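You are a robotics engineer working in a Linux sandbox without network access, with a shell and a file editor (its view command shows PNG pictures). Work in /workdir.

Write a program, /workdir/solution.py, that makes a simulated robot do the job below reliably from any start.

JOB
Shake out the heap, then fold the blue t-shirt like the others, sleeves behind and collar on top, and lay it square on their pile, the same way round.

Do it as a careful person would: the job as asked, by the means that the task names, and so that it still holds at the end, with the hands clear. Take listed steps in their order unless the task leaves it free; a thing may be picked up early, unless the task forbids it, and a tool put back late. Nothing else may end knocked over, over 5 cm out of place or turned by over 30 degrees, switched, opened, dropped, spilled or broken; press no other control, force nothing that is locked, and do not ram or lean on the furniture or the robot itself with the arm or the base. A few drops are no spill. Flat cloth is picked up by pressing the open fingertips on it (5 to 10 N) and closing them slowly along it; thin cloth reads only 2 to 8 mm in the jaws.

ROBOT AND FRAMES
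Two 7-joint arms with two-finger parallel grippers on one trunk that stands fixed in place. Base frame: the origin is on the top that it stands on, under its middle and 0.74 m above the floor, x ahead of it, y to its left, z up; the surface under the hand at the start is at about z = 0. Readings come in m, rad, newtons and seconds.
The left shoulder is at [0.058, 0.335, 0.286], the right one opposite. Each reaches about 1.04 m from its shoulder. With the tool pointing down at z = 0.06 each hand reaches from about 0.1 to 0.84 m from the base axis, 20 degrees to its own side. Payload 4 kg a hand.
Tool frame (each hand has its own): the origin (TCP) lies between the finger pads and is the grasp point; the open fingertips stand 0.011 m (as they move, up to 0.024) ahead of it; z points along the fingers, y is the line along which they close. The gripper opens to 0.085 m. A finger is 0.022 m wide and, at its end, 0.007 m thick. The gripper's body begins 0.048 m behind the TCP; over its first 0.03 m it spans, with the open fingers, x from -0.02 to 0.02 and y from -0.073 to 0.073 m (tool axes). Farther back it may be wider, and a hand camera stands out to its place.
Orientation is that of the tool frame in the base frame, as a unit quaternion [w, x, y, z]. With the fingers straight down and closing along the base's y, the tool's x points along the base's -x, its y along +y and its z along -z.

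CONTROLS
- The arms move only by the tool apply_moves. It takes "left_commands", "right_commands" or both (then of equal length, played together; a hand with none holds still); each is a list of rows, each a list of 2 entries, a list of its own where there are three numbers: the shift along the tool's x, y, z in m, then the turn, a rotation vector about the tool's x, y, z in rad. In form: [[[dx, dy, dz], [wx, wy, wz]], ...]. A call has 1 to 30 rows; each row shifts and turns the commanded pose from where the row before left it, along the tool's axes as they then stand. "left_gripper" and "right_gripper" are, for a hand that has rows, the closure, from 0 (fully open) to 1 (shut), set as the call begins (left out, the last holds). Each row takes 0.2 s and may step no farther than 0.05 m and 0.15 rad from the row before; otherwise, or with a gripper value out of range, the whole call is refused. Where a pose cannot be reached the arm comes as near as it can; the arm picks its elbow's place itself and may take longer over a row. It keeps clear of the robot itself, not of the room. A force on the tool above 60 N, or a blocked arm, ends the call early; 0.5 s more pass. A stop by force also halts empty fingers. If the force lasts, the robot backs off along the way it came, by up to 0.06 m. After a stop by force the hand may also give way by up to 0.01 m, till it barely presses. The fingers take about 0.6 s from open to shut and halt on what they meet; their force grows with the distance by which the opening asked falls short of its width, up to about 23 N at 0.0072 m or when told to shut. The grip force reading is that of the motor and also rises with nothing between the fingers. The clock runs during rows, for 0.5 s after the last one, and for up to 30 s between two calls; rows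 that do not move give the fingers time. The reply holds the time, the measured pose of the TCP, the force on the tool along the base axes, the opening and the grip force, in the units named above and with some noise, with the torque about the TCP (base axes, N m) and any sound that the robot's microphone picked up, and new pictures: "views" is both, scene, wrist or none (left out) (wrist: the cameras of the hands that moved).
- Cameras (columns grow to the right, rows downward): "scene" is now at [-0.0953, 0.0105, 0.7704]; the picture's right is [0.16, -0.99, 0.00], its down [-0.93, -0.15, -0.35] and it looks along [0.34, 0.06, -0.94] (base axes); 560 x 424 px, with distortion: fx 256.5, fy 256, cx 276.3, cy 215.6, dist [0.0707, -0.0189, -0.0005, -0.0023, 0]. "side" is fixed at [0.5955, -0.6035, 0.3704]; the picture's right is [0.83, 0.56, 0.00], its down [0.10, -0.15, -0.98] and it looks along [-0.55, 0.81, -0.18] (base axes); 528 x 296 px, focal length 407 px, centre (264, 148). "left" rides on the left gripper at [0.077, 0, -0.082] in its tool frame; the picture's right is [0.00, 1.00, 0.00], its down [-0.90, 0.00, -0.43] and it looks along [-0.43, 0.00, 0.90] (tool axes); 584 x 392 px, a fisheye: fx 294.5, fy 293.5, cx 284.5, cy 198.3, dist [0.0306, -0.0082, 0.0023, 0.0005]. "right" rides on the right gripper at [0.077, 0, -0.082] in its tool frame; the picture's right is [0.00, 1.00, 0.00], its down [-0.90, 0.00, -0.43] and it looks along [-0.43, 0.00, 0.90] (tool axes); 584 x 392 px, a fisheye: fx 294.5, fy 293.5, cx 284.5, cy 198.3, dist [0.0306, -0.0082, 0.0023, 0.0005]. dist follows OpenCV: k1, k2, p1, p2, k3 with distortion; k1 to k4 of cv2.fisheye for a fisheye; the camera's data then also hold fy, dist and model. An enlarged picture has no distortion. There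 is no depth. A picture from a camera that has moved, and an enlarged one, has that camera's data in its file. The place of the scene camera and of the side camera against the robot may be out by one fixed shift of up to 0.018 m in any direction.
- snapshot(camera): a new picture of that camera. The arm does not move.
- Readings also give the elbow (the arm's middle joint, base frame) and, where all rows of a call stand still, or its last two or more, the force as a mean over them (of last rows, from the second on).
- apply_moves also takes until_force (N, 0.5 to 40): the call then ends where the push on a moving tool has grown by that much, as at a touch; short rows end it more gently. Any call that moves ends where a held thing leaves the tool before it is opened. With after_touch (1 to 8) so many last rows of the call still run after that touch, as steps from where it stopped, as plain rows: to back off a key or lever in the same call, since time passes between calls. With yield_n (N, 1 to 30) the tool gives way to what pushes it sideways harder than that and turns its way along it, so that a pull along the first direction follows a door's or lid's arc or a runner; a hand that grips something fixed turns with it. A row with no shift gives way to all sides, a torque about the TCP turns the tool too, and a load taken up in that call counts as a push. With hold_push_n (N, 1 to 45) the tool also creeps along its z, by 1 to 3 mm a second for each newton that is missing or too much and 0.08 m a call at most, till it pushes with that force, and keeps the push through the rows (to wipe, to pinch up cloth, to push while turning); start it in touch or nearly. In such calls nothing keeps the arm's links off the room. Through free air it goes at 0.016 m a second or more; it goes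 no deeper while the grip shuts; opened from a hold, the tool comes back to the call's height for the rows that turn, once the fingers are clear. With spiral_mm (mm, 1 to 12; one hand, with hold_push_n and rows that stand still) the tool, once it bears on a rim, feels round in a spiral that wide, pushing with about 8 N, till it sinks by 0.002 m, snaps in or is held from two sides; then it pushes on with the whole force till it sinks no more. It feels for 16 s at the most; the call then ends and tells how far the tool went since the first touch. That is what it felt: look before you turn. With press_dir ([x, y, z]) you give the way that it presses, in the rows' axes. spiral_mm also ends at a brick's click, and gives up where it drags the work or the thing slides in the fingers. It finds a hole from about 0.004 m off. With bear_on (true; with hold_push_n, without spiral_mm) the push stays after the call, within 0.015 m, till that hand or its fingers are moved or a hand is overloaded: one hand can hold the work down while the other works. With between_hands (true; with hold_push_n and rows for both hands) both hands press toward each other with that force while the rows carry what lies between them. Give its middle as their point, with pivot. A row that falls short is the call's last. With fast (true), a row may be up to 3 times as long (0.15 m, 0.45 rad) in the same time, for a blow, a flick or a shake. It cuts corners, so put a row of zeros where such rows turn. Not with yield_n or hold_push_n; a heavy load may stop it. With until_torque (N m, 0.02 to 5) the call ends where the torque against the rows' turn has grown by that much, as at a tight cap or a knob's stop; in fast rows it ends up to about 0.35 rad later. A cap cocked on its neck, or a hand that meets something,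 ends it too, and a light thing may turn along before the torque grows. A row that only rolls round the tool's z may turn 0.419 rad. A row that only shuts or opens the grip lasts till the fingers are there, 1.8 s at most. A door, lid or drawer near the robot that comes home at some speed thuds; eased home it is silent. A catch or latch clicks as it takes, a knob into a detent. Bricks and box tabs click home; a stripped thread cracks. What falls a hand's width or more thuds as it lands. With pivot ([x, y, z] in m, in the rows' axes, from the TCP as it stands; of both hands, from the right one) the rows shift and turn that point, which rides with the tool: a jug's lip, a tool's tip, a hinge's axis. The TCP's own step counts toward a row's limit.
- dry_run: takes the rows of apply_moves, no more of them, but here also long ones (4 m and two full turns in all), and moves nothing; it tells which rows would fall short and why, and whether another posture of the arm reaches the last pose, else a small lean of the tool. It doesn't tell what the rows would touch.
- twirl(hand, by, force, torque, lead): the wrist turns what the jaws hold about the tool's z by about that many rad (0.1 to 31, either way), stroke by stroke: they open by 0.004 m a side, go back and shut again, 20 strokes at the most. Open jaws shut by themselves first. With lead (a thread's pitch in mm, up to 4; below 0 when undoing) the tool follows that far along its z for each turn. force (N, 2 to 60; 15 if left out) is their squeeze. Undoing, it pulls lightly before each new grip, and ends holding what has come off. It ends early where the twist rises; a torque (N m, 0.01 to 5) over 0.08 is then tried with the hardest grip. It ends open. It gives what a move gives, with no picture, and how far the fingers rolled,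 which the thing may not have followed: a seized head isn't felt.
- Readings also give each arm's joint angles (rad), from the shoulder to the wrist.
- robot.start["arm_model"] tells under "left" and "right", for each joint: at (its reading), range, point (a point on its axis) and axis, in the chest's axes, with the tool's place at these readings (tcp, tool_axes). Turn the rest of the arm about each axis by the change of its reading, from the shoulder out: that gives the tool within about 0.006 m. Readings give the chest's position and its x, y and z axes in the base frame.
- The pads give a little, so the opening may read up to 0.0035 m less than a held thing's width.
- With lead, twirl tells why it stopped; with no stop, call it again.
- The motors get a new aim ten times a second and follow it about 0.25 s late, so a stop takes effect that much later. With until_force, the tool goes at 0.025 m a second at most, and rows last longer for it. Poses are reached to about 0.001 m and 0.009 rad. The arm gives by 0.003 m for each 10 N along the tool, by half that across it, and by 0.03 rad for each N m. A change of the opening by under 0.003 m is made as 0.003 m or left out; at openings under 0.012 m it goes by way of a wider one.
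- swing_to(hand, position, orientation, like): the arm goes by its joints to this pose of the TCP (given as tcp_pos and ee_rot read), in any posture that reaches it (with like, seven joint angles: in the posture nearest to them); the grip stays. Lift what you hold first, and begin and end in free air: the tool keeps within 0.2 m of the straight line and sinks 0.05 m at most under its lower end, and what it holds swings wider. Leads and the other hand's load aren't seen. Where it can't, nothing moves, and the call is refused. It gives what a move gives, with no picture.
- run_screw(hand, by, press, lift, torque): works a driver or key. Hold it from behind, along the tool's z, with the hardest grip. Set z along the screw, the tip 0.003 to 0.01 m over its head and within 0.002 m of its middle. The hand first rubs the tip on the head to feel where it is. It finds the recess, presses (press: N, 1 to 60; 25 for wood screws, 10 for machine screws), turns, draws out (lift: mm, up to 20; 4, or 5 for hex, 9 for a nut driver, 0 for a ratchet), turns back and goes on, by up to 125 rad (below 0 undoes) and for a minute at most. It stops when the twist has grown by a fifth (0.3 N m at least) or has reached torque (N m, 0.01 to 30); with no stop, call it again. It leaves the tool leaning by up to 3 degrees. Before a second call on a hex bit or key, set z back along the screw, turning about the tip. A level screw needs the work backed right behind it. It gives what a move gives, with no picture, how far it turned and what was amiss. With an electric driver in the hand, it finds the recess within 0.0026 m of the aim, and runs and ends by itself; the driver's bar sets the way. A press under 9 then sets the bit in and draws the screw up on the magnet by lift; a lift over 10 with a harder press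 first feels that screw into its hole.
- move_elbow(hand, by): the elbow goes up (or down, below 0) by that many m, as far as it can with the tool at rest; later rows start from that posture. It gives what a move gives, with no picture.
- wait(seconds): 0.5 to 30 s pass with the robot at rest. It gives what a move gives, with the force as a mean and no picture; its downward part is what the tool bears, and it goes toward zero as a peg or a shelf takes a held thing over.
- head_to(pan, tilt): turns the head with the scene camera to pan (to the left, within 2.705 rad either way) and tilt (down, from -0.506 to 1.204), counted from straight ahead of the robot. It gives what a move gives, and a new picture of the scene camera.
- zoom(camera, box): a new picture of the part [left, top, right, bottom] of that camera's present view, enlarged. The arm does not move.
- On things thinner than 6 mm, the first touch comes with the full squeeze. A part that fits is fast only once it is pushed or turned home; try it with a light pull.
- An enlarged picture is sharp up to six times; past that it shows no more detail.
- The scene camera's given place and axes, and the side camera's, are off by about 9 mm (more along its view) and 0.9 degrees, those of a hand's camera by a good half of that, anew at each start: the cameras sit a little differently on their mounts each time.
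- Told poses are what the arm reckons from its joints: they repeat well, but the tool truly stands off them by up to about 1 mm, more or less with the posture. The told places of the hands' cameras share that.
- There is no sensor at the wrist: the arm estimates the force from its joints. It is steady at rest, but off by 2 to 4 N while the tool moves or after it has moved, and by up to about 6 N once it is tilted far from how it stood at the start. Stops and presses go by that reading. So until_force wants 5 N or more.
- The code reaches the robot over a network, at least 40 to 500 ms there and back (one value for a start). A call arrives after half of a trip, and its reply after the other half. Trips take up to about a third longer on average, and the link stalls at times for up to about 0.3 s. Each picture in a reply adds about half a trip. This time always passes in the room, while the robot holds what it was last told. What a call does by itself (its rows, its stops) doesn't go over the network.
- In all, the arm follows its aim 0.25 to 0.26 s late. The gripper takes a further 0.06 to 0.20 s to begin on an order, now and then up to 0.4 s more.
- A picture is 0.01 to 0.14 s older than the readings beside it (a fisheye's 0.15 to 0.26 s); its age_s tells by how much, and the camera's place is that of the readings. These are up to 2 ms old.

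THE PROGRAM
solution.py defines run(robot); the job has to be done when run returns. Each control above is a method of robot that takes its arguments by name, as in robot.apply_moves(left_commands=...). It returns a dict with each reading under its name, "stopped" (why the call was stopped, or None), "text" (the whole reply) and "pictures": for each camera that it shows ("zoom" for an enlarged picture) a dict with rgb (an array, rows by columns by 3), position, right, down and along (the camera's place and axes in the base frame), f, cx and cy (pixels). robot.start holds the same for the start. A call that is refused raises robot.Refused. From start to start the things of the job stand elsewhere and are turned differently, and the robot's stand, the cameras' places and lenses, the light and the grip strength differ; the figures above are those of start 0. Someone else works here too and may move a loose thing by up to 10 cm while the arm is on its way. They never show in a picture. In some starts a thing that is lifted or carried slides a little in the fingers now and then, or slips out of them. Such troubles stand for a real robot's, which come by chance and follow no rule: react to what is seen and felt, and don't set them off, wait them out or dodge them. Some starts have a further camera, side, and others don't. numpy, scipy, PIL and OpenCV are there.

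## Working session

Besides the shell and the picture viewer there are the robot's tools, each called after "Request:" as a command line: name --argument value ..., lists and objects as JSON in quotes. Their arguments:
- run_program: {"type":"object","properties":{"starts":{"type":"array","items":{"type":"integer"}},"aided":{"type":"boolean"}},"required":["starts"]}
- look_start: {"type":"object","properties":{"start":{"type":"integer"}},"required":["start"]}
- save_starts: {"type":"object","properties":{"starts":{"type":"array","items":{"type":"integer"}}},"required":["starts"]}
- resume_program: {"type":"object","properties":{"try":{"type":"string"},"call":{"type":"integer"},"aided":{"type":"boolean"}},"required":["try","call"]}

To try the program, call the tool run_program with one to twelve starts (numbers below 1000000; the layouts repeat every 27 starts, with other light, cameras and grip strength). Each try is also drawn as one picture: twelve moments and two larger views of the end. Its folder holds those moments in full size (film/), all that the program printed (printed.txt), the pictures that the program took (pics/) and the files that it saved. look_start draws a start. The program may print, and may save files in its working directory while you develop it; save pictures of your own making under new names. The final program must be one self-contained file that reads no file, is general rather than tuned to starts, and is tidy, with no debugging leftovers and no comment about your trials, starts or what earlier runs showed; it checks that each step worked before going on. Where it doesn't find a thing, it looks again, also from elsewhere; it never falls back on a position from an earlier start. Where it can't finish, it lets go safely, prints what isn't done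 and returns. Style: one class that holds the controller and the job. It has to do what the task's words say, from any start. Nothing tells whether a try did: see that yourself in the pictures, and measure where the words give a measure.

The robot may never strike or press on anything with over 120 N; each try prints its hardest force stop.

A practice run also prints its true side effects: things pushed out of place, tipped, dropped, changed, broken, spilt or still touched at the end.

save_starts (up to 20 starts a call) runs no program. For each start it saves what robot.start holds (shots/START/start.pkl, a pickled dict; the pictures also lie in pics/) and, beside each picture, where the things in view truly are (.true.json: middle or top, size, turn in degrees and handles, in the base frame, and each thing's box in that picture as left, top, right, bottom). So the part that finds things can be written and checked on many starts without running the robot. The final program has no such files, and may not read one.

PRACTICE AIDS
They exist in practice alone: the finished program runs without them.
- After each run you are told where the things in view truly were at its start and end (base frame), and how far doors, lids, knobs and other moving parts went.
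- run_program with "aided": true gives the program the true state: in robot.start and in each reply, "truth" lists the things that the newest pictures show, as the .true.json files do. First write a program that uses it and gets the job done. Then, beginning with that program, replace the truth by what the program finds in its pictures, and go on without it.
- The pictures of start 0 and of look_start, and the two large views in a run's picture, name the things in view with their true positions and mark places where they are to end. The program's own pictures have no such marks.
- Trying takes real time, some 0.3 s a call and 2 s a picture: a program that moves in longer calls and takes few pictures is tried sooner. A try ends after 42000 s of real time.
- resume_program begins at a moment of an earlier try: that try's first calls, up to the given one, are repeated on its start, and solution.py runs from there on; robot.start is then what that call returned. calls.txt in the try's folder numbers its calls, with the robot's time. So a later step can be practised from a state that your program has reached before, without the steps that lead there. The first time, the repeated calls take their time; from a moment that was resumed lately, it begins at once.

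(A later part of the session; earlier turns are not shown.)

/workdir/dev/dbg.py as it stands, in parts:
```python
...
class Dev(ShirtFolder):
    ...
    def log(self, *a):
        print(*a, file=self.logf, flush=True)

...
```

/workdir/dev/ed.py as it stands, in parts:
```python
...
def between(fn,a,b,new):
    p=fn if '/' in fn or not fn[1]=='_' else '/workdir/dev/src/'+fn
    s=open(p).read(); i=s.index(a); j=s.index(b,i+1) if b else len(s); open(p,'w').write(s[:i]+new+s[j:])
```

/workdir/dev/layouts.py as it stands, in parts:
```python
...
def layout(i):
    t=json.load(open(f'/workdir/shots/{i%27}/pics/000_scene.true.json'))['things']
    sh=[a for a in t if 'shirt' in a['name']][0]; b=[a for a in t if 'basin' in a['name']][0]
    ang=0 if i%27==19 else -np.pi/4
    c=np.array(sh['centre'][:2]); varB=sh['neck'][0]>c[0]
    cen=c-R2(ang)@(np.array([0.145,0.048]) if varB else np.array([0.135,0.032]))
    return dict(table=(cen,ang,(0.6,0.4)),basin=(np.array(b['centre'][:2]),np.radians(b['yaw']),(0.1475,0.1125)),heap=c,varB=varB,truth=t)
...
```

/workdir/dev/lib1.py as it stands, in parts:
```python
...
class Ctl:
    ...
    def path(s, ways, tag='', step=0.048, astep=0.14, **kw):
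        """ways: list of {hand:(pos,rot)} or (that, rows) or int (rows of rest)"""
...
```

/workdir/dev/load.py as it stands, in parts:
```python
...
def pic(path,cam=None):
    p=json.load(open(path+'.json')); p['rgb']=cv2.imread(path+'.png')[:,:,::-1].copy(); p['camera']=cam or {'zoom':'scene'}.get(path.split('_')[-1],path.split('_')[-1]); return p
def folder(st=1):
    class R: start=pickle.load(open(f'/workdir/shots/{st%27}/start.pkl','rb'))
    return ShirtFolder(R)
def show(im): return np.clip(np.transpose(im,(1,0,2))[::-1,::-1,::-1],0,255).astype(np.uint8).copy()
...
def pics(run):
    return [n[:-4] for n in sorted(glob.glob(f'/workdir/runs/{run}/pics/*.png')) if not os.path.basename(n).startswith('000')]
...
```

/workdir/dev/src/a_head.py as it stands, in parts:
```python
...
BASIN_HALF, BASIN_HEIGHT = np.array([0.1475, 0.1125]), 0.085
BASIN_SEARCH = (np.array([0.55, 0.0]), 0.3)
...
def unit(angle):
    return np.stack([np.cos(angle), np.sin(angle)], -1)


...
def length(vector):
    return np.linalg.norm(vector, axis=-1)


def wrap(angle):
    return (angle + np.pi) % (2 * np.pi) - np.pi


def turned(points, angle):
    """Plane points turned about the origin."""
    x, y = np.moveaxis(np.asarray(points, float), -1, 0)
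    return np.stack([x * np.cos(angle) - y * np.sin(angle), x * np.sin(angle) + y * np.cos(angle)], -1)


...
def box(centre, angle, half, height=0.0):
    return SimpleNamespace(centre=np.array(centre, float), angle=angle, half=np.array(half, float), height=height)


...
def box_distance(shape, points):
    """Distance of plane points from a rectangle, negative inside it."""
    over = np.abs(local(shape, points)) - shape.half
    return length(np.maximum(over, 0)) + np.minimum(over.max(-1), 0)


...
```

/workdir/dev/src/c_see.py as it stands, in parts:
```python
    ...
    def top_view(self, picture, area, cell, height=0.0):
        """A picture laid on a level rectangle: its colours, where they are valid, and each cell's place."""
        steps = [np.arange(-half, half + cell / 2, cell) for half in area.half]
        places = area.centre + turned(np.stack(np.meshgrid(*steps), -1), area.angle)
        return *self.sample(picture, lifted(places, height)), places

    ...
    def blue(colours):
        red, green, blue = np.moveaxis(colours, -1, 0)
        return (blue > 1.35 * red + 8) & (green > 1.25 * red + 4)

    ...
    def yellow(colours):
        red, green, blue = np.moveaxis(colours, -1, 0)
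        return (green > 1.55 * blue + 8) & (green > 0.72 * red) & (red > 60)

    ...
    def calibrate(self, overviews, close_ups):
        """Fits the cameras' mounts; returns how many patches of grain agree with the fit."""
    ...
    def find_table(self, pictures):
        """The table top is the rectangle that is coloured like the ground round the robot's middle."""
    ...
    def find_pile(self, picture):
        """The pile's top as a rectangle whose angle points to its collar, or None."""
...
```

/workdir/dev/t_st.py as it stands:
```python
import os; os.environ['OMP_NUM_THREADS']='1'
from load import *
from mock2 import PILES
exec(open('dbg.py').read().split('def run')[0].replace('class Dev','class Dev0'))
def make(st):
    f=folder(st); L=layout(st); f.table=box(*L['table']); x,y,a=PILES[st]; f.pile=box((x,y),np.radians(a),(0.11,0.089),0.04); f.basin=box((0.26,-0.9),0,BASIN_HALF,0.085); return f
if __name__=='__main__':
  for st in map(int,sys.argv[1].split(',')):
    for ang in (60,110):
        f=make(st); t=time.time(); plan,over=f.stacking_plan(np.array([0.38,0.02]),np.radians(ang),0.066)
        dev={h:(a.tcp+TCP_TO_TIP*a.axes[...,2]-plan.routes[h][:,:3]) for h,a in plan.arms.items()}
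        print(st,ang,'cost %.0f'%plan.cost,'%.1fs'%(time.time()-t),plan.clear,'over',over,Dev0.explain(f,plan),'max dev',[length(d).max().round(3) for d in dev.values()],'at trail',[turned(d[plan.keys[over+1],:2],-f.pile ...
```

View /tmp/a.png

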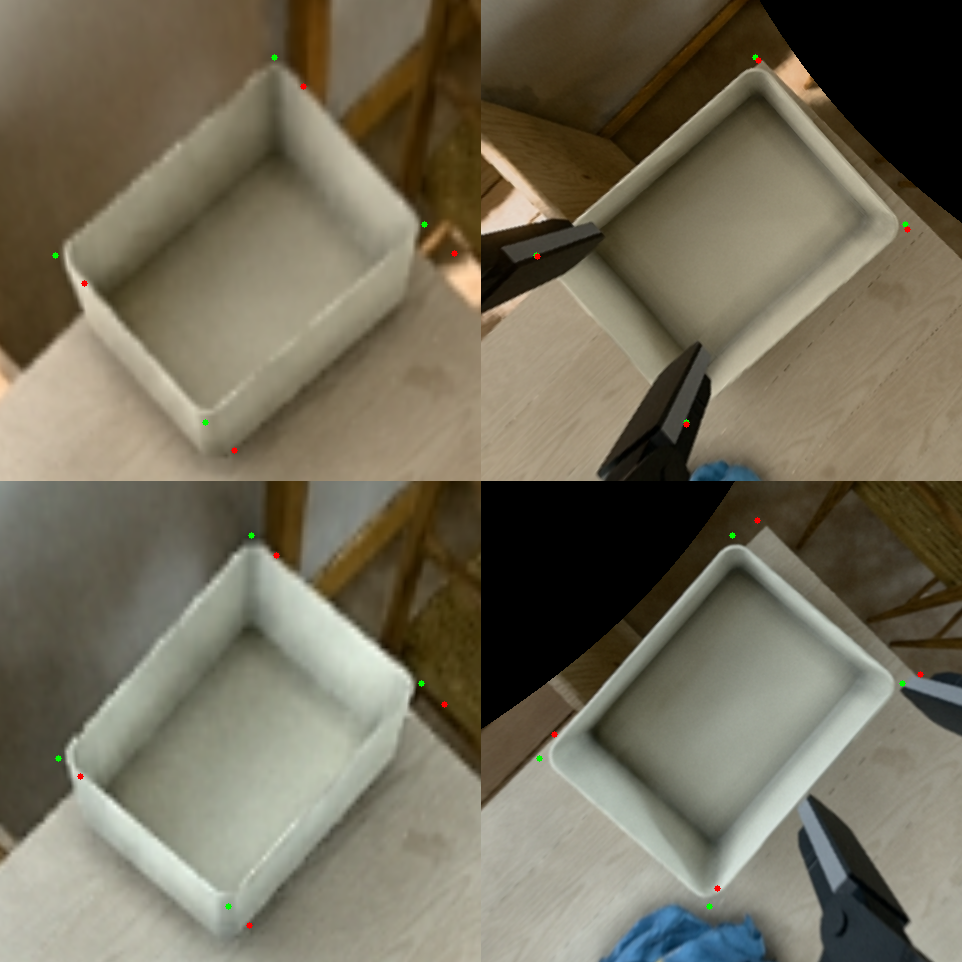

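```bash
cd /workdir/runs; for r in 007 008 009 010 011 012 013 014; do n=$(ls -d ${r}_* | wc -l); s=$(ls ${r}_*/self.pkl 2>/dev/null | wc -l); b=$(grep -l BASIN ${r}_*/log.txt | wc -l); echo $r $n $s $b; done; head -60 013_start*/log.txt | grep -v " tip " | cut -c1-170 | head -70; cat ../dev/layouts.py; cat ../dev/t_bas.py | head -30
```

```text
007 6 0 0
008 6 6 0
009 12 0 0
010 6 6 0
011 6 6 0
012 6 6 0
013 12 0 12
014 12 12 12
==> 013_start0/log.txt <==
1 apply_moves[2] park<park<survey clock 1.0 real 5/5 
     T ([[0.204, 0.051, 0.002], [0.155, 0.092, 0.002], [0.193, 0.202, 0.001], [0.138, 0.008, 0.001]], [0.102, 0.179, 0.002], 0.2, 0.116)
2 apply_moves[2] park<park<survey clock 2.0 real 4/9 
3 swing_to[] swing<park<park clock 4.2 real 7/16 
4 swing_to[] swing<park<park clock 8.7 real 18/34 
5 head_to[] turn_head<survey<trial clock 9.9 real 7/41 
6 snapshot[] picture<turn_head<survey clock None real 2/43 
7 head_to[] turn_head<survey<trial clock 12.6 real 10/53 
8 snapshot[] picture<turn_head<survey clock None real 2/55 
9 zoom[] enlarged<survey<trial clock None real 3/59 
10 head_to[] turn_head<survey<trial clock 15.8 real 11/70 
11 snapshot[] picture<turn_head<survey clock None real 2/72 
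12 zoom[] enlarged<survey<trial clock None real 2/74 
  BASIN scene 0.3 0.0252 [0.487 0.063] 41 ([0.519, 0.055, 0.043], -48.0)
  PLAN cost 18 strain 2.4 handicap 0 close_ups of 1 0.1s clear {'smooth': 10}
13 swing_to[] swing<set_out<close_ups clock 23.1 real 25/99 
14 swing_to[] swing<set_out<close_ups clock 33.9 real 39/139 
15 apply_moves[15] follow<follow<set_out clock 38.3 real 16/154 
16 wait[] close_ups<survey<trial clock 39.4 real 4/158 
17 snapshot[] picture<close_ups<survey clock None real 3/162 
18 snapshot[] picture<close_ups<survey clock None real 2/164 
19 apply_moves[20] follow<follow<close_ups clock 45.1 real 20/184 
20 wait[] close_ups<survey<trial clock 46.2 real 5/189 
21 snapshot[] picture<close_ups<survey clock None real 3/192 
22 snapshot[] picture<close_ups<survey clock None real 3/194 
23 apply_moves[15] follow<follow<close_ups clock 50.9 real 16/211 
table namespace(centre=array([0.02908474, 0.15909903]), angle=np.float64(0.7853981633974483), half=array([0.399, 0.6  ]), height=0.0) pile namespace(centre=array([-0.1571
24 snapshot[] picture<turn_head<make_room clock None real 15/231 
  BASIN scene 0.3 0.0357 [0.519 0.057] 132 ([0.519, 0.055, 0.043], -48.0)
  PLAN cost 7 strain 0.1 handicap 0 basin_plan of 4 0.5s clear {'smooth': 6}
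25 swing_to[] swing<set_out<slide_basin clock 66.8 real 36/270 
26 apply_moves[14] follow<follow<set_out clock 70.2 real 13/282 
27 wait[] slide_basin<make_room<trial clock 71.3 real 4/286 
28 snapshot[] picture<slide_basin<make_room clock None real 2/289 
  BASIN left 0.008 0.0402 [0.519 0.053] 131 ([0.519, 0.055, 0.043], -48.0)
  BASIN left 0.12 0.0402 [0.519 0.053] 131 ([0.519, 0.055, 0.043], -48.0)
29 apply_moves[4] follow<follow<slide_basin clock 73.2 real 7/296 
  BASIN scene 0.008 0.0361 [0.52  0.057] 132 ([0.519, 0.055, 0.043], -48.0)
  BASIN scene 0.12 0.0361 [0.52  0.057] 132 ([0.519, 0.055, 0.043], -48.0)
30 apply_moves[4] follow<follow<slide_basin clock 75.1 real 6/302 
31 apply_moves[1] slide_basin<make_room<trial clock 76.3 real 5/307 
32 apply_moves[3] follow<follow<slide_basin clock 78.3 real 12/319 

==> 013_start11/log.txt <==
1 apply_moves[2] park<park<survey clock 1.1 real 3/3 
     T ([[0.204, -0.02, 0.002], [0.155, 0.021, 0.002], [0.193, 0.131, 0.001], [0.138, -0.063, 0.001]], [0.102, 0.109, 0.002], 0.2, 0.116)
2 apply_moves[2] park<park<survey clock 2.1 real 3/7 
3 swing_to[] swing<park<park clock 5.7 real 11/18 
4 swing_to[] swing<park<park clock 9.2 real 13/31 
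5 head_to[] turn_head<survey<trial clock 10.4 real 5/35 
6 snapshot[] picture<turn_head<survey clock None real 2/38 
7 head_to[] turn_head<survey<trial clock 13.2 real 8/46 
8 snapshot[] picture<turn_head<survey clock None real 2/48 
9 zoom[] enlarged<survey<trial clock None real 3/51 
10 head_to[] turn_head<survey<trial clock 16.5 real 8/59 
11 snapshot[] picture<turn_head<survey clock None real 2/61 
12 zoom[] enlarged<survey<trial clock None real 2/63 
  BASIN scene 0.3 0.0413 [ 0.496 -0.021] 136 ([0.507, -0.021, 0.043], -44.0)
  PLAN cost 16 strain 1.9 handicap 0 close_ups of 1 0.2s clear {'smooth': 10}
13 swing_to[] swing<set_out<close_ups clock 28.6 real 35/99 
14 swing_to[] swing<set_out<close_ups clock 39.8 real 35/133 
15 apply_moves[14] follow<follow<set_out clock 44.0 real 14/147 
16 wait[] close_ups<survey<trial clock 45.1 real 3/151 
17 snapshot[] picture<close_ups<survey clock None real 3/154 
18 snapshot[] picture<close_ups<survey clock None real 3/156 
19 apply_moves[20] follow<follow<close_ups clock 51.0 real 19/175 
20 wait[] close_ups<survey<trial clock 52.1 real 4/179 
21 snapshot[] picture<close_ups<survey clock None real 3/182 
22 snapshot[] picture<close_ups<survey clock None real 3/185 
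import json, numpy as np
def R2(a): return np.array([[np.cos(a),-np.sin(a)],[np.sin(a),np.cos(a)]])
def layout(i):
    t=json.load(open(f'/workdir/shots/{i%27}/pics/000_scene.true.json'))['things']
    sh=[a for a in t if 'shirt' in a['name']][0]; b=[a for a in t if 'basin' in a['name']][0]
    ang=0 if i%27==19 else -np.pi/4
    c=np.array(sh['centre'][:2]); varB=sh['neck'][0]>c[0]
    cen=c-R2(ang)@(np.array([0.145,0.048]) if varB else np.array([0.135,0.032]))
    return dict(table=(cen,ang,(0.6,0.4)),basin=(np.array(b['centre'][:2]),np.radians(b['yaw']),(0.1475,0.1125)),heap=c,varB=varB,truth=t)
def sdbox(P,c,a,h,r=0):
    q=np.abs((P-c)@R2(a))-np.array(h)+r
    return np.linalg.norm(np.maximum(q,0),axis=-1)+np.minimum(q.max(-1),0)-r
from load import *
M=pickle.load(open('/tmp/mounts7.pkl','rb'))
ims=[]
for st in (27,34,36,127,52,33):
    f=folder(st); S=survey7(st); L=layout(st%27); f.mount=M[st]
    f.table=f.find_table([S.front,S.back])
    for p in (S.front,S.zf):
        t=time.time(); sc,b=f.find_basin(p,np.array([0.55,0.0]),0.25)
        print(st,round(sc,4),(b.centre-L['basin'][0]).round(3),np.degrees(wrap(2*(b.angle-L['basin'][1]))/2).round(1),round(time.time()-t,1),end=' | ')
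    print('table',(f.table.centre-L['table'][0]).round(3),f.table.half.round(3),np.degrees(f.table.angle).round(1))
    ims.append(np.vstack([S.front['rgb'],S.zf['rgb'],S.back['rgb']])[:,:,::-1])
print(S.zf['rgb'].shape)
cv2.imwrite('/tmp/a.png',cv2.resize(np.hstack(ims),None,fx=0.6,fy=0.6,interpolation=cv2.INTER_AREA))
```

```bash
cd /workdir/dev; cat > basins.py <<'E'
from load import *
C=[]
for d in sorted(glob.glob('/workdir/runs/0*_start*')):
    name=os.path.basename(d); st=int(name.split('start')[1].split('_')[0])
    if name<'008': continue
    N=pics(name); Z=[n for n in N if n.endswith('zoom')]; S=[n for n in N if n.endswith('scene')]; W=[n for n in N if n.endswith(('left','right'))]
    if len(W)<5: continue
    f=folder(st); L=layout(st); true=box(L['basin'][0],L['basin'][1],BASIN_HALF,BASIN_HEIGHT)
    front0=[s for s in S if s<Z[1]][-1]; back=[s for s in S if s<Z[0]][-1]
    if os.path.exists(d+'/self.pkl'):
        D=pickle.load(open(d+'/self.pkl','rb')); f.mount=D['mount']; f.table=D['table']
    else:
        f.table=f.find_table([pic(front0),pic(back)]); f.pile=f.find_pile(pic(back)); f.basin=true
        if f.pile is None: continue
        f.calibrate([pic(Z[1]),pic(Z[0])],[pic(w) for w in W[:4]]); f.table=f.find_table([pic(front0),pic(back)])
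    front=[s for s in S if s>W[3]][0]
    C.append(SimpleNamespace(name=name,st=st,true=true,mount=f.mount,table=f.table,front0=front0,front=front,hand=W[4],close=W[:4],later=[s for s in S if s>W[4]][:1]))
    print(name,os.path.basename(front),os.path.basename(W[4]),flush=True)
pickle.dump(C,open('basins.pkl','wb'))
E
time python3 basins.py | wc -l
cat > t_bas3.py <<'E'
from load import *
C=pickle.load(open('basins.pkl','rb')); ims=[]
for c in C[-12::3]:
  for n in (c.front,c.hand):
    f=folder(c.st); f.mount=c.mount; p=pic(n)
    col,s,pl=f.top_view(p,box(c.true.centre,c.true.angle,(0.2,0.2)),0.001,0.003); im=show(col*s[...,None])
    for a in (-1,1):
        for b in (-1,1): cv2.circle(im,(int(200+a*112.5),int(200+b*147.5)),2,(0,0,255),-1)
    ims.append(im)
cv2.imwrite('/tmp/a.png',np.vstack([np.hstack(ims[:4]),np.hstack(ims[4:8])]))
E
python3 t_bas3.py
```

```text
48
real	0m53.268s
user	0m59.943s
sys	0m3.170s
```

View /tmp/a.png

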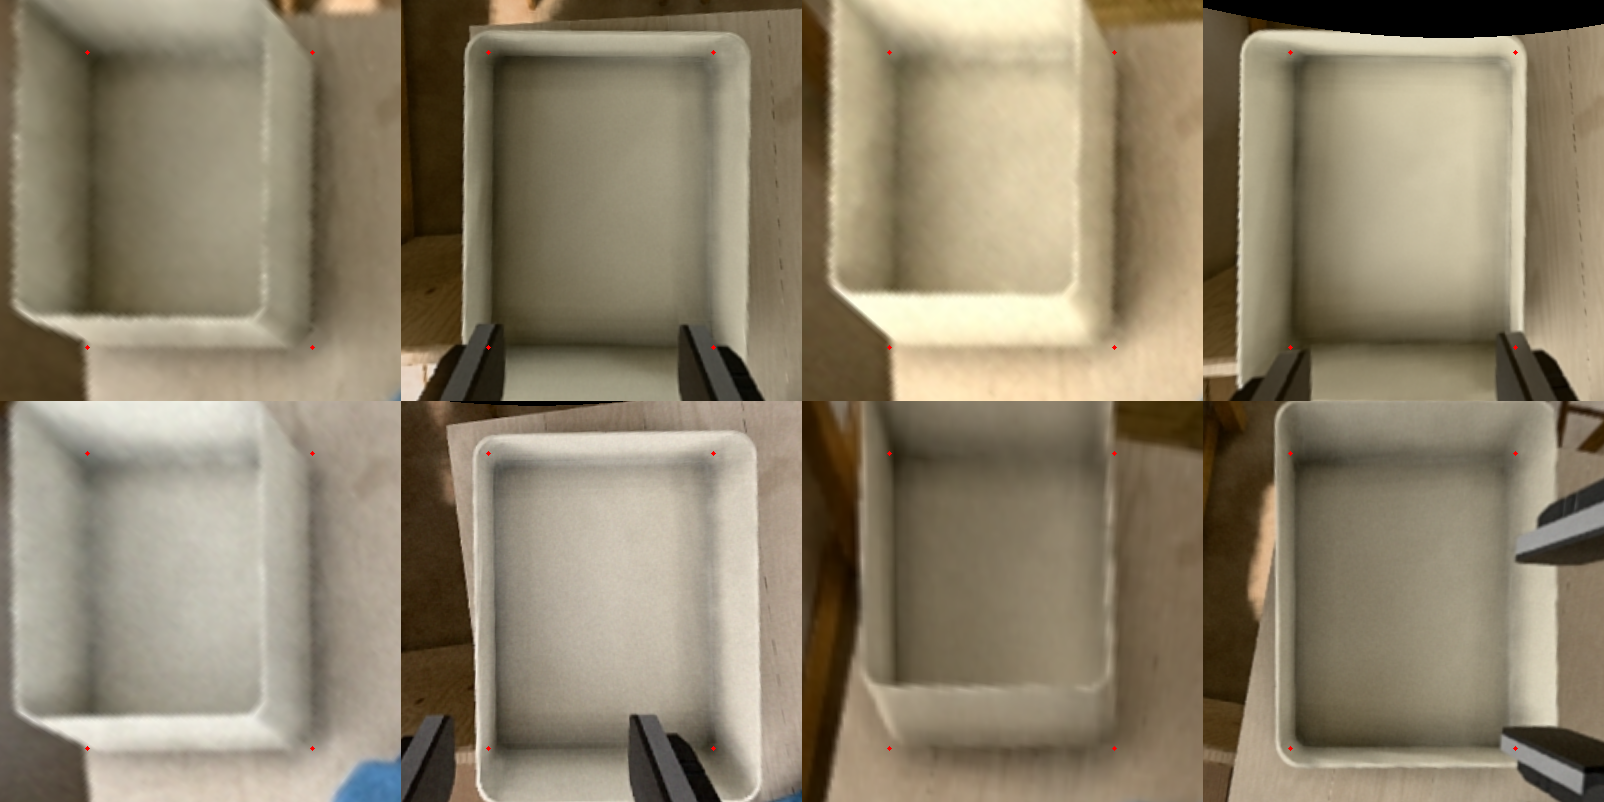

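```bash
cd /workdir/dev; cat > t_bas4.py <<'E'
from load import *
from multiprocessing import Pool
cv2.setNumThreads(1)
C=pickle.load(open('basins.pkl','rb'))
W,SIG,EPS,CAP=map(float,sys.argv[1:5])
def find_basin(self, picture, near, radius):
    def search(centre, reach, cell, angles):
        best, (long, short) = (-np.inf,), np.round((BASIN_HALF - 0.002) / cell).astype(int)
        layers = []
        for height, blur in ((BASIN_HEIGHT, 0.8), (0.003, SIG / cell)):
            colours, seen, places = self.top_view(picture, box(centre, 0, (reach + 0.2,) * 2), cell, height)
            light = np.log(colours.mean(-1) + 20)
            free = seen & (box_distance(self.table, places) < 0.12) & ~self.blue(colours) & ~self.yellow(colours)
            layers += [cv2.GaussianBlur(light, (0, 0), blur), free & (light > np.median(light[free]) - (0.5 if height>0.01 else 0.8))]
        layers, middle = np.dstack(layers).astype(np.float32), (len(seen) - 1) / 2
        inside = np.abs(np.arange(len(seen)) - middle) * cell <= reach
        for angle in angles:
            warp = cv2.getRotationMatrix2D((middle, middle), np.degrees(angle), 1)
            rim, rim_free, foot, foot_free = np.moveaxis(cv2.warpAffine(layers, warp, seen.shape), -1, 0)
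            score = 0
            for axis, offset, run in ((1, long, short), (0, short, long)):
                edge = np.abs(np.gradient(rim, axis=axis)) - np.abs(np.gradient(rim, axis=1 - axis))
                k=int(round(0.012/cell))
                groove = np.roll(foot,k,axis)+np.roll(foot,-k,axis)-2*foot
                for line, w, eps in ((np.clip(edge, 0, 0.05) * rim_free,1,1e-3), (np.clip(groove,0,CAP)*foot_free,W,EPS)):
                    line = cv2.blur(line, (int(1.7 * run) | 1, 3) if axis == 0 else (3, int(1.7 * run) | 1))
                    score = score + w*sum(np.log(np.roll(line, sense * offset, axis) + eps) for sense in (-1, 1))
            row, column = np.unravel_index(np.where(np.outer(inside, inside), score, -np.inf).argmax(), seen.shape)
            if score[row, column] > best[0]:
                best = (score[row, column], places.mean((0, 1)) + turned([column - middle, row - middle], angle) * cell, angle)
        return best
    _, centre, angle = search(near, radius, 0.004, np.radians(np.arange(0, 180, 3)))
    score, centre, angle = search(centre, 0.015, 0.002, angle + np.radians(np.arange(-3, 3.1, 0.5)))
    return np.exp(score / 4/(1+W)), box(centre, angle, BASIN_HALF, BASIN_HEIGHT)
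def one(c):
    f=folder(c.st); f.table=c.table; o=[]
    for n,cal,near,rad in ((c.front0,0,*BASIN_SEARCH),(c.front,1,*BASIN_SEARCH),(c.hand,1,c.true.centre+0.03,0.12))+tuple((n,1,c.true.centre+0.03,0.12) for n in c.later):
        f.mount=c.mount if cal else {k:v*0 for k,v in c.mount.items()}
        s,b=find_basin(f,pic(n),near,rad); o.append((length(b.centre-c.true.centre),abs(np.degrees(wrap(2*(b.angle-c.true.angle))/2)),s))
    return o
R=np.array(Pool(2).map(one,C))
for k,n in enumerate(('uncal','front','hand','later')):
    e=R[:,k]; print(n,'err mm',np.percentile(e[:,0]*1e3,[50,90,100]).round(1),'deg',np.percentile(e[:,1],[50,90,100]).round(1),'score',np.percentile(e[:,2],[0,10,50]).round(3),[(C[i].name,round(e[i,0],3)) for i in np.nonzero(e[:,0]>(0.03 if k==0 else 0.008))[0]][:8])
E
time python3 t_bas4.py 0 0.003 0.01 0.2; python3 t_bas4.py 1 0.003 0.01 0.2
```

```text
uncal err mm [23.  37.2 73.9] deg [0.5 1.5 2.5] score [0.024 0.025 0.034] [('010_start29', np.float64(0.033)), ('010_start34', np.float64(0.039)), ('011_start57', np.float64(0.033)), ('011_start58', np.float64(0.035)), ('012_start58', np.float64(0.034)), ('013_start0', np.float64(0.041)), ('013_start26', np.float64(0.037)), ('013_start3', np.float64(0.074))]
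front err mm [ 2.4  5.5 40.9] deg [0.5 1.2 2. ] score [0.033 0.035 0.04 ] [('008_start32', np.float64(0.032)), ('014_start135', np.float64(0.041)), ('014_start157', np.float64(0.03))]
hand err mm [ 51.2 142.8 154.9] deg [ 6.  85.6 90. ] score [0.002 0.003 0.014] [('008_start28', np.float64(0.142)), ('008_start31', np.float64(0.12)), ('008_start32', np.float64(0.155)), ('008_start43', np.float64(0.127)), ('008_start46', np.float64(0.086)), ('008_start51', np.float64(0.129)), ('010_start28', np.float64(0.141)), ('010_start29', np.float64(0.132))]
later err mm [36.7 60.  76.6] deg [ 2.  10.  11.5] score [0.012 0.013 0.025] [('008_start28', np.float64(0.06)), ('008_start31', np.float64(0.037)), ('008_start32', np.float64(0.077)), ('008_start43', np.float64(0.062)), ('008_start46', np.float64(0.053)), ('008_start51', np.float64(0.054)), ('010_start28', np.float64(0.06)), ('010_start29', np.float64(0.058))]
uncal err mm [19.3 32.3 37.7] deg [1.3 4.  7. ] score [0.034 0.041 0.06 ] [('008_start28', np.float64(0.034)), ('010_start28', np.float64(0.03)), ('011_start100', np.float64(0.035)), ('011_start57', np.float64(0.031)), ('012_start100', np.float64(0.034)), ('012_start57', np.float64(0.032)), ('013_start21', np.float64(0.031)), ('014_start135', np.float64(0.038))]
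front err mm [ 3.3  5.6 10.9] deg [0.5 1.5 2. ] score [0.062 0.065 0.07 ] [('008_start43', np.float64(0.011)), ('010_start43', np.float64(0.011))]
hand err mm [ 45.5 145.3 163.1] deg [ 9.5 84.3 89.5] score [0.006 0.006 0.03 ] [('008_start28', np.float64(0.132)), ('008_start31', np.float64(0.142)), ('008_start32', np.float64(0.155)), ('008_start43', np.float64(0.163)), ('008_start46', np.float64(0.086)), ('008_start51', np.float64(0.115)), ('010_start28', np.float64(0.129)), ('010_start29', np.float64(0.146))]
later err mm [ 9.9 59.9 70.2] deg [ 2.  31.9 88.5] score [0.013 0.014 0.037] [('008_start28', np.float64(0.061)), ('008_start31', np.float64(0.014)), ('008_start32', np.float64(0.034)), ('008_start43', np.float64(0.06)), ('008_start46', np.float64(0.051)), ('008_start51', np.float64(0.054)), ('010_start28', np.float64(0.06)), ('010_start29', np.float64(0.059))]
real	0m25.459s
user	0m49.194s
sys	0m0.788s
```

```bash
cd /workdir/dev; python3 - <<'E'
s=open('t_bas4.py').read()
s=s.replace("    e=R[:,k];","    I=[i for i,c in enumerate(C) if k<2 or c.name>'013']; e=R[I,k];").replace("(C[i].name,round(e[i,0],3))","(C[I[i]].name,round(float(e[i,0]),3))")
open('t_bas4.py','w').write(s)
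E
for a in "0 0.003 0.01 0.2" "1 0.003 0.01 0.2" "0.5 0.003 0.01 0.2" "0.6 0.002 0.02 0.15" "1 0.003 0.03 0.15"; do echo $a; python3 t_bas4.py $a | cut -c1-330; done
```

```text
0 0.003 0.01 0.2
uncal err mm [23.  37.2 73.9] deg [0.5 1.5 2.5] score [0.024 0.025 0.034] [('010_start29', 0.033), ('010_start34', 0.039), ('011_start57', 0.033), ('011_start58', 0.035), ('012_start58', 0.034), ('013_start0', 0.041), ('013_start26', 0.037), ('013_start3', 0.074)]
front err mm [ 2.4  5.5 40.9] deg [0.5 1.2 2. ] score [0.033 0.035 0.04 ] [('008_start32', 0.032), ('014_start135', 0.041), ('014_start157', 0.03)]
hand err mm [ 2.9  3.9 22.9] deg [0.5 1.8 4. ] score [0.022 0.031 0.037] [('014_start157', 0.023)]
later err mm [ 2.9 22.1 60.2] deg [0.8 1.5 2. ] score [0.022 0.029 0.036] [('014_start135', 0.041), ('014_start142', 0.06), ('014_start157', 0.029)]
1 0.003 0.01 0.2
uncal err mm [19.3 32.3 37.7] deg [1.3 4.  7. ] score [0.034 0.041 0.06 ] [('008_start28', 0.034), ('010_start28', 0.03), ('011_start100', 0.035), ('011_start57', 0.031), ('012_start100', 0.034), ('012_start57', 0.032), ('013_start21', 0.031), ('014_start135', 0.038)]
front err mm [ 3.3  5.6 10.9] deg [0.5 1.5 2. ] score [0.062 0.065 0.07 ] [('008_start43', 0.011), ('010_start43', 0.011)]
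hand err mm [2.4 3.3 4.6] deg [0.5 1.8 3. ] score [0.052 0.059 0.071] []
later err mm [3.7 5.4 6.2] deg [0.5 1.4 2.5] score [0.051 0.054 0.068] []
0.5 0.003 0.01 0.2
uncal err mm [20.1 33.8 38.4] deg [1.7 4.2 7.5] score [0.026 0.031 0.046] [('008_start28', 0.035), ('010_start28', 0.035), ('011_start100', 0.035), ('011_start57', 0.03), ('012_start100', 0.035), ('013_start21', 0.031), ('014_start135', 0.038), ('014_start138', 0.034)]
front err mm [ 2.3  5.1 10.6] deg [1.  1.5 2. ] score [0.049 0.051 0.057] [('008_start43', 0.011), ('010_start43', 0.011)]
hand err mm [1.9 2.9 3.1] deg [0.8 2.  3.5] score [0.041 0.046 0.057] []
later err mm [2.6 4.5 5.4] deg [0.5 2.  2.5] score [0.041 0.043 0.054] []
0.6 0.002 0.02 0.15
uncal err mm [19.1 31.8 34.7] deg [1.5 4.  6.5] score [0.029 0.033 0.048] [('008_start28', 0.035), ('010_start28', 0.032), ('011_start100', 0.035), ('011_start57', 0.03), ('012_start100', 0.035), ('013_start26', 0.032), ('014_start138', 0.034)]
front err mm [ 2.2  5.1 12.8] deg [1.  1.5 2. ] score [0.05  0.053 0.058] [('008_start43', 0.011), ('010_start43', 0.013)]
hand err mm [1.9 3.  3.1] deg [0.5 1.8 2.5] score [0.042 0.048 0.058] []
later err mm [2.5 4.5 5.4] deg [0.5 2.  2.5] score [0.043 0.045 0.056] []
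1 0.003 0.03 0.15
uncal err mm [19.8 32.9 38.3] deg [1.3 3.6 6. ] score [0.037 0.043 0.061] [('008_start28', 0.034), ('010_start28', 0.03), ('011_start100', 0.035), ('011_start57', 0.033), ('012_start100', 0.035), ('012_start57', 0.03), ('014_start135', 0.038), ('014_start138', 0.034)]
front err mm [ 2.4  5.8 10.9] deg [0.5 1.5 1.5] score [0.062 0.065 0.071] [('008_start43', 0.011), ('010_start43', 0.011)]
hand err mm [1.9 3.1 3.6] deg [0.5 2.  3. ] score [0.051 0.056 0.071] []
later err mm [2.6 5.3 6.2] deg [0.5 1.  2.5] score [0.053 0.056 0.068] []
```

```bash
cd /workdir/dev; cp -r src src_v5; cat ed.py; cat t_bench.py; python3 - <<'E'
from ed import *
between('c_see','    def find_basin(self','    def find_pile(self','''    def find_basin(self, picture, near, radius):
        """The basin shows four edges at its rim and four dark grooves at its foot. Returns how clear they are, and the basin."""
        def search(centre, reach, cell, angles):
            best, layers, (long, short) = (-np.inf,), [], np.round((BASIN_HALF - 0.002) / cell).astype(int)
            for height, blur, darkest in ((BASIN_HEIGHT, 0.8, 0.5), (0.003, 0.003 / cell, 0.8)):
                colours, seen, places = self.top_view(picture, box(centre, 0, (reach + 0.2,) * 2), cell, height)
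                light = np.log(colours.mean(-1) + 20)
                free = seen & (box_distance(self.table, places) < 0.12) & ~self.blue(colours) & ~self.yellow(colours)
                layers += [cv2.GaussianBlur(light, (0, 0), blur), free & (light > np.median(light[free]) - darkest)]
            layers, middle = np.dstack(layers).astype(np.float32), (len(seen) - 1) / 2
            inside = np.abs(np.arange(len(seen)) - middle) * cell <= reach
            for angle in angles:
                warp = cv2.getRotationMatrix2D((middle, middle), np.degrees(angle), 1)
                rim, rim_free, foot, foot_free = np.moveaxis(cv2.warpAffine(layers, warp, seen.shape), -1, 0)
                score = 0
                for axis, offset, run in ((1, long, short), (0, short, long)):
                    edge = np.abs(np.gradient(rim, axis=axis)) - np.abs(np.gradient(rim, axis=1 - axis))
                    groove = sum(np.roll(foot, sense * round(0.012 / cell), axis) - foot for sense in (-1, 1))
                    for line in (np.clip(edge, 0, 0.05) * rim_free + 0.001, np.clip(groove, 0, 0.15) * foot_free + 0.03):
                        line = np.log(cv2.blur(line, (int(1.7 * run) | 1, 3) if axis == 0 else (3, int(1.7 * run) | 1)))
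                        score = score + np.roll(line, offset, axis) + np.roll(line, -offset, axis)
                row, column = np.unravel_index(np.where(np.outer(inside, inside), score, -np.inf).argmax(), seen.shape)
                if score[row, column] > best[0]:
                    best = (score[row, column], places.mean((0, 1)) + turned([column - middle, row - middle], angle) * cell, angle)
            return best

        _, centre, angle = search(near, radius, 0.004, np.radians(np.arange(0, 180, 3)))
        score, centre, angle = search(centre, 0.015, 0.002, angle + np.radians(np.arange(-3, 3.1, 0.5)))
        return np.exp(score / 8), box(centre, angle, BASIN_HALF, BASIN_HEIGHT)

''')
E
cat > t_bas5.py <<'E'
from load import *
from multiprocessing import Pool
cv2.setNumThreads(1)
C=[c for c in pickle.load(open('basins.pkl','rb')) if c.name>'013']
def one(c):
    f=folder(c.st); f.table=c.table; f.mount=c.mount; o=[]
    for n in (c.hand,c.later[0]):
        p=pic(n); s,b=f.find_basin(p,c.true.centre,0.12)
        o.append([s]+[f.find_basin(p,c.true.centre+d*unit(c.st*1.0),0.008)[0]/s for d in (0.005,0.015,0.025,0.035,0.05,0.1)])
    return o
R=np.array(Pool(2).map(one,C)); print(np.percentile(R,[0,50,100],axis=0).round(3))
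E
python3 t_bas5.py
```

```text
def sub(fn,a,b,n=1):
    p=fn if '/' in fn or not fn[1]=='_' else '/workdir/dev/src/'+fn
    s=open(p).read(); assert s.count(a)>=1,(fn,a); assert n==0 or s.count(a)==n,(fn,a,s.count(a)); open(p,'w').write(s.replace(a,b))
def between(fn,a,b,new):
    p=fn if '/' in fn or not fn[1]=='_' else '/workdir/dev/src/'+fn
    s=open(p).read(); i=s.index(a); j=s.index(b,i+1) if b else len(s); open(p,'w').write(s[:i]+new+s[j:])
from t_st import *
from multiprocessing import Pool
CASES=[(st,a) for st in (8,10,12,21,0,4,19) for a in (68,96,124)]
def one(c):
    f=make(c[0]); plan,over=f.stacking_plan(np.array([0.39,0.0]),np.radians(c[1]),0.066); return round(plan.cost)
if __name__=='__main__':
    t=time.time(); R=Pool(2).map(one,CASES)
    print(' '.join('%d:%s'%(CASES[i][0],R[i:i+3]) for i in range(0,len(R),3)),'sum',sum(R),'%.0fs'%(time.time()-t))
[[[0.023 0.97  0.79  0.472 0.39  0.258 0.137]
  [0.021 0.977 0.926 0.488 0.269 0.214 0.134]]

 [[0.038 1.003 0.992 0.806 0.527 0.415 0.224]
  [0.036 1.004 1.001 0.729 0.6   0.511 0.275]]

 [[0.043 1.236 1.011 0.991 0.99  0.997 0.441]
  [0.047 1.306 1.313 1.259 1.097 0.921 0.506]]]Traceback (most recent call last):
  File "<stdin>", line 2, in <module>
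  File "/workdir/dev/ed.py", line 6, in between
    s=open(p).read(); i=s.index(a); j=s.index(b,i+1) if b else len(s); open(p,'w').write(s[:i]+new+s[j:])
      ~~~~^^^
FileNotFoundError: [Errno 2] No such file or directory: '/workdir/dev/src/c_see'
```

```bash
cd /workdir/dev; cat > ed.py <<'E'
import os
def path(fn): return fn if os.path.exists(fn) else '/workdir/dev/src/'+fn+('' if fn.endswith('.py') else '.py')
def sub(fn,a,b,n=1):
    p=path(fn); s=open(p).read(); assert s.count(a)>=1,(fn,a); assert n==0 or s.count(a)==n,(fn,a,s.count(a)); open(p,'w').write(s.replace(a,b))
def between(fn,a,b,new):
    p=path(fn); s=open(p).read(); i=s.index(a); j=s.index(b,i+1) if b else len(s); open(p,'w').write(s[:i]+new+s[j:])
E
python3 - <<'E'
from ed import *
between('c_see','    def find_basin(self','    def find_pile(self','''    def find_basin(self, picture, near, radius):
        """The basin shows four edges at its rim and four dark grooves at its foot. Returns how clear they are, and the basin."""
        def search(centre, reach, cell, angles):
            best, layers, (long, short) = (-np.inf,), [], np.round((BASIN_HALF - 0.002) / cell).astype(int)
            for height, blur, darkest in ((BASIN_HEIGHT, 0.8, 0.5), (0.003, 0.003 / cell, 0.8)):
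                colours, seen, places = self.top_view(picture, box(centre, 0, (reach + 0.2,) * 2), cell, height)
                light = np.log(colours.mean(-1) + 20)
                free = seen & (box_distance(self.table, places) < 0.12) & ~self.blue(colours) & ~self.yellow(colours)
                layers += [cv2.GaussianBlur(light, (0, 0), blur), free & (light > np.median(light[free]) - darkest)]
            layers, middle = np.dstack(layers).astype(np.float32), (len(seen) - 1) / 2
            inside = np.abs(np.arange(len(seen)) - middle) * cell <= reach
            for angle in angles:
                warp = cv2.getRotationMatrix2D((middle, middle), np.degrees(angle), 1)
                rim, rim_free, foot, foot_free = np.moveaxis(cv2.warpAffine(layers, warp, seen.shape), -1, 0)
                score = 0
                for axis, offset, run in ((1, long, short), (0, short, long)):
                    edge = np.abs(np.gradient(rim, axis=axis)) - np.abs(np.gradient(rim, axis=1 - axis))
                    groove = sum(np.roll(foot, sense * round(0.012 / cell), axis) - foot for sense in (-1, 1))
                    for line in (np.clip(edge, 0, 0.05) * rim_free + 0.001, np.clip(groove, 0, 0.15) * foot_free + 0.03):
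                        line = np.log(cv2.blur(line, (int(1.7 * run) | 1, 3) if axis == 0 else (3, int(1.7 * run) | 1)))
                        score = score + np.roll(line, offset, axis) + np.roll(line, -offset, axis)
                row, column = np.unravel_index(np.where(np.outer(inside, inside), score, -np.inf).argmax(), seen.shape)
                if score[row, column] > best[0]:
                    best = (score[row, column], places.mean((0, 1)) + turned([column - middle, row - middle], angle) * cell, angle)
            return best

        _, centre, angle = search(near, radius, 0.004, np.radians(np.arange(0, 180, 3)))
        score, centre, angle = search(centre, 0.015, 0.002, angle + np.radians(np.arange(-3, 3.1, 0.5)))
        return np.exp(score / 8), box(centre, angle, BASIN_HALF, BASIN_HEIGHT)

''')
E
python3 t_bas5.py; cat t_st.py
```

```text
[[[0.052 0.974 0.982 0.606 0.446 0.331 0.206]
  [0.053 0.987 0.982 0.619 0.352 0.355 0.22 ]]

 [[0.071 1.002 1.    0.809 0.601 0.467 0.317]
  [0.068 1.001 0.999 0.887 0.583 0.534 0.329]]

 [[0.08  1.073 1.032 0.988 0.807 0.764 0.401]
  [0.078 1.011 1.013 1.006 0.773 0.698 0.476]]]
import os; os.environ['OMP_NUM_THREADS']='1'
from load import *
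from mock2 import PILES
exec(open('dbg.py').read().split('def run')[0].replace('class Dev','class Dev0'))
def make(st):
    f=folder(st); L=layout(st); f.table=box(*L['table']); x,y,a=PILES[st]; f.pile=box((x,y),np.radians(a),(0.11,0.089),0.04); f.basin=box((0.26,-0.9),0,BASIN_HALF,0.085); return f
if __name__=='__main__':
  for st in map(int,sys.argv[1].split(',')):
    for ang in (60,110):
        f=make(st); t=time.time(); plan,over=f.stacking_plan(np.array([0.38,0.02]),np.radians(ang),0.066)
        dev={h:(a.tcp+TCP_TO_TIP*a.axes[...,2]-plan.routes[h][:,:3]) for h,a in plan.arms.items()}
        print(st,ang,'cost %.0f'%plan.cost,'%.1fs'%(time.time()-t),plan.clear,'over',over,Dev0.explain(f,plan),'max dev',[length(d).max().round(3) for d in dev.values()],'at trail',[turned(d[plan.keys[over+1],:2],-f.pile.angle).round(3) for d in dev.values()])
```

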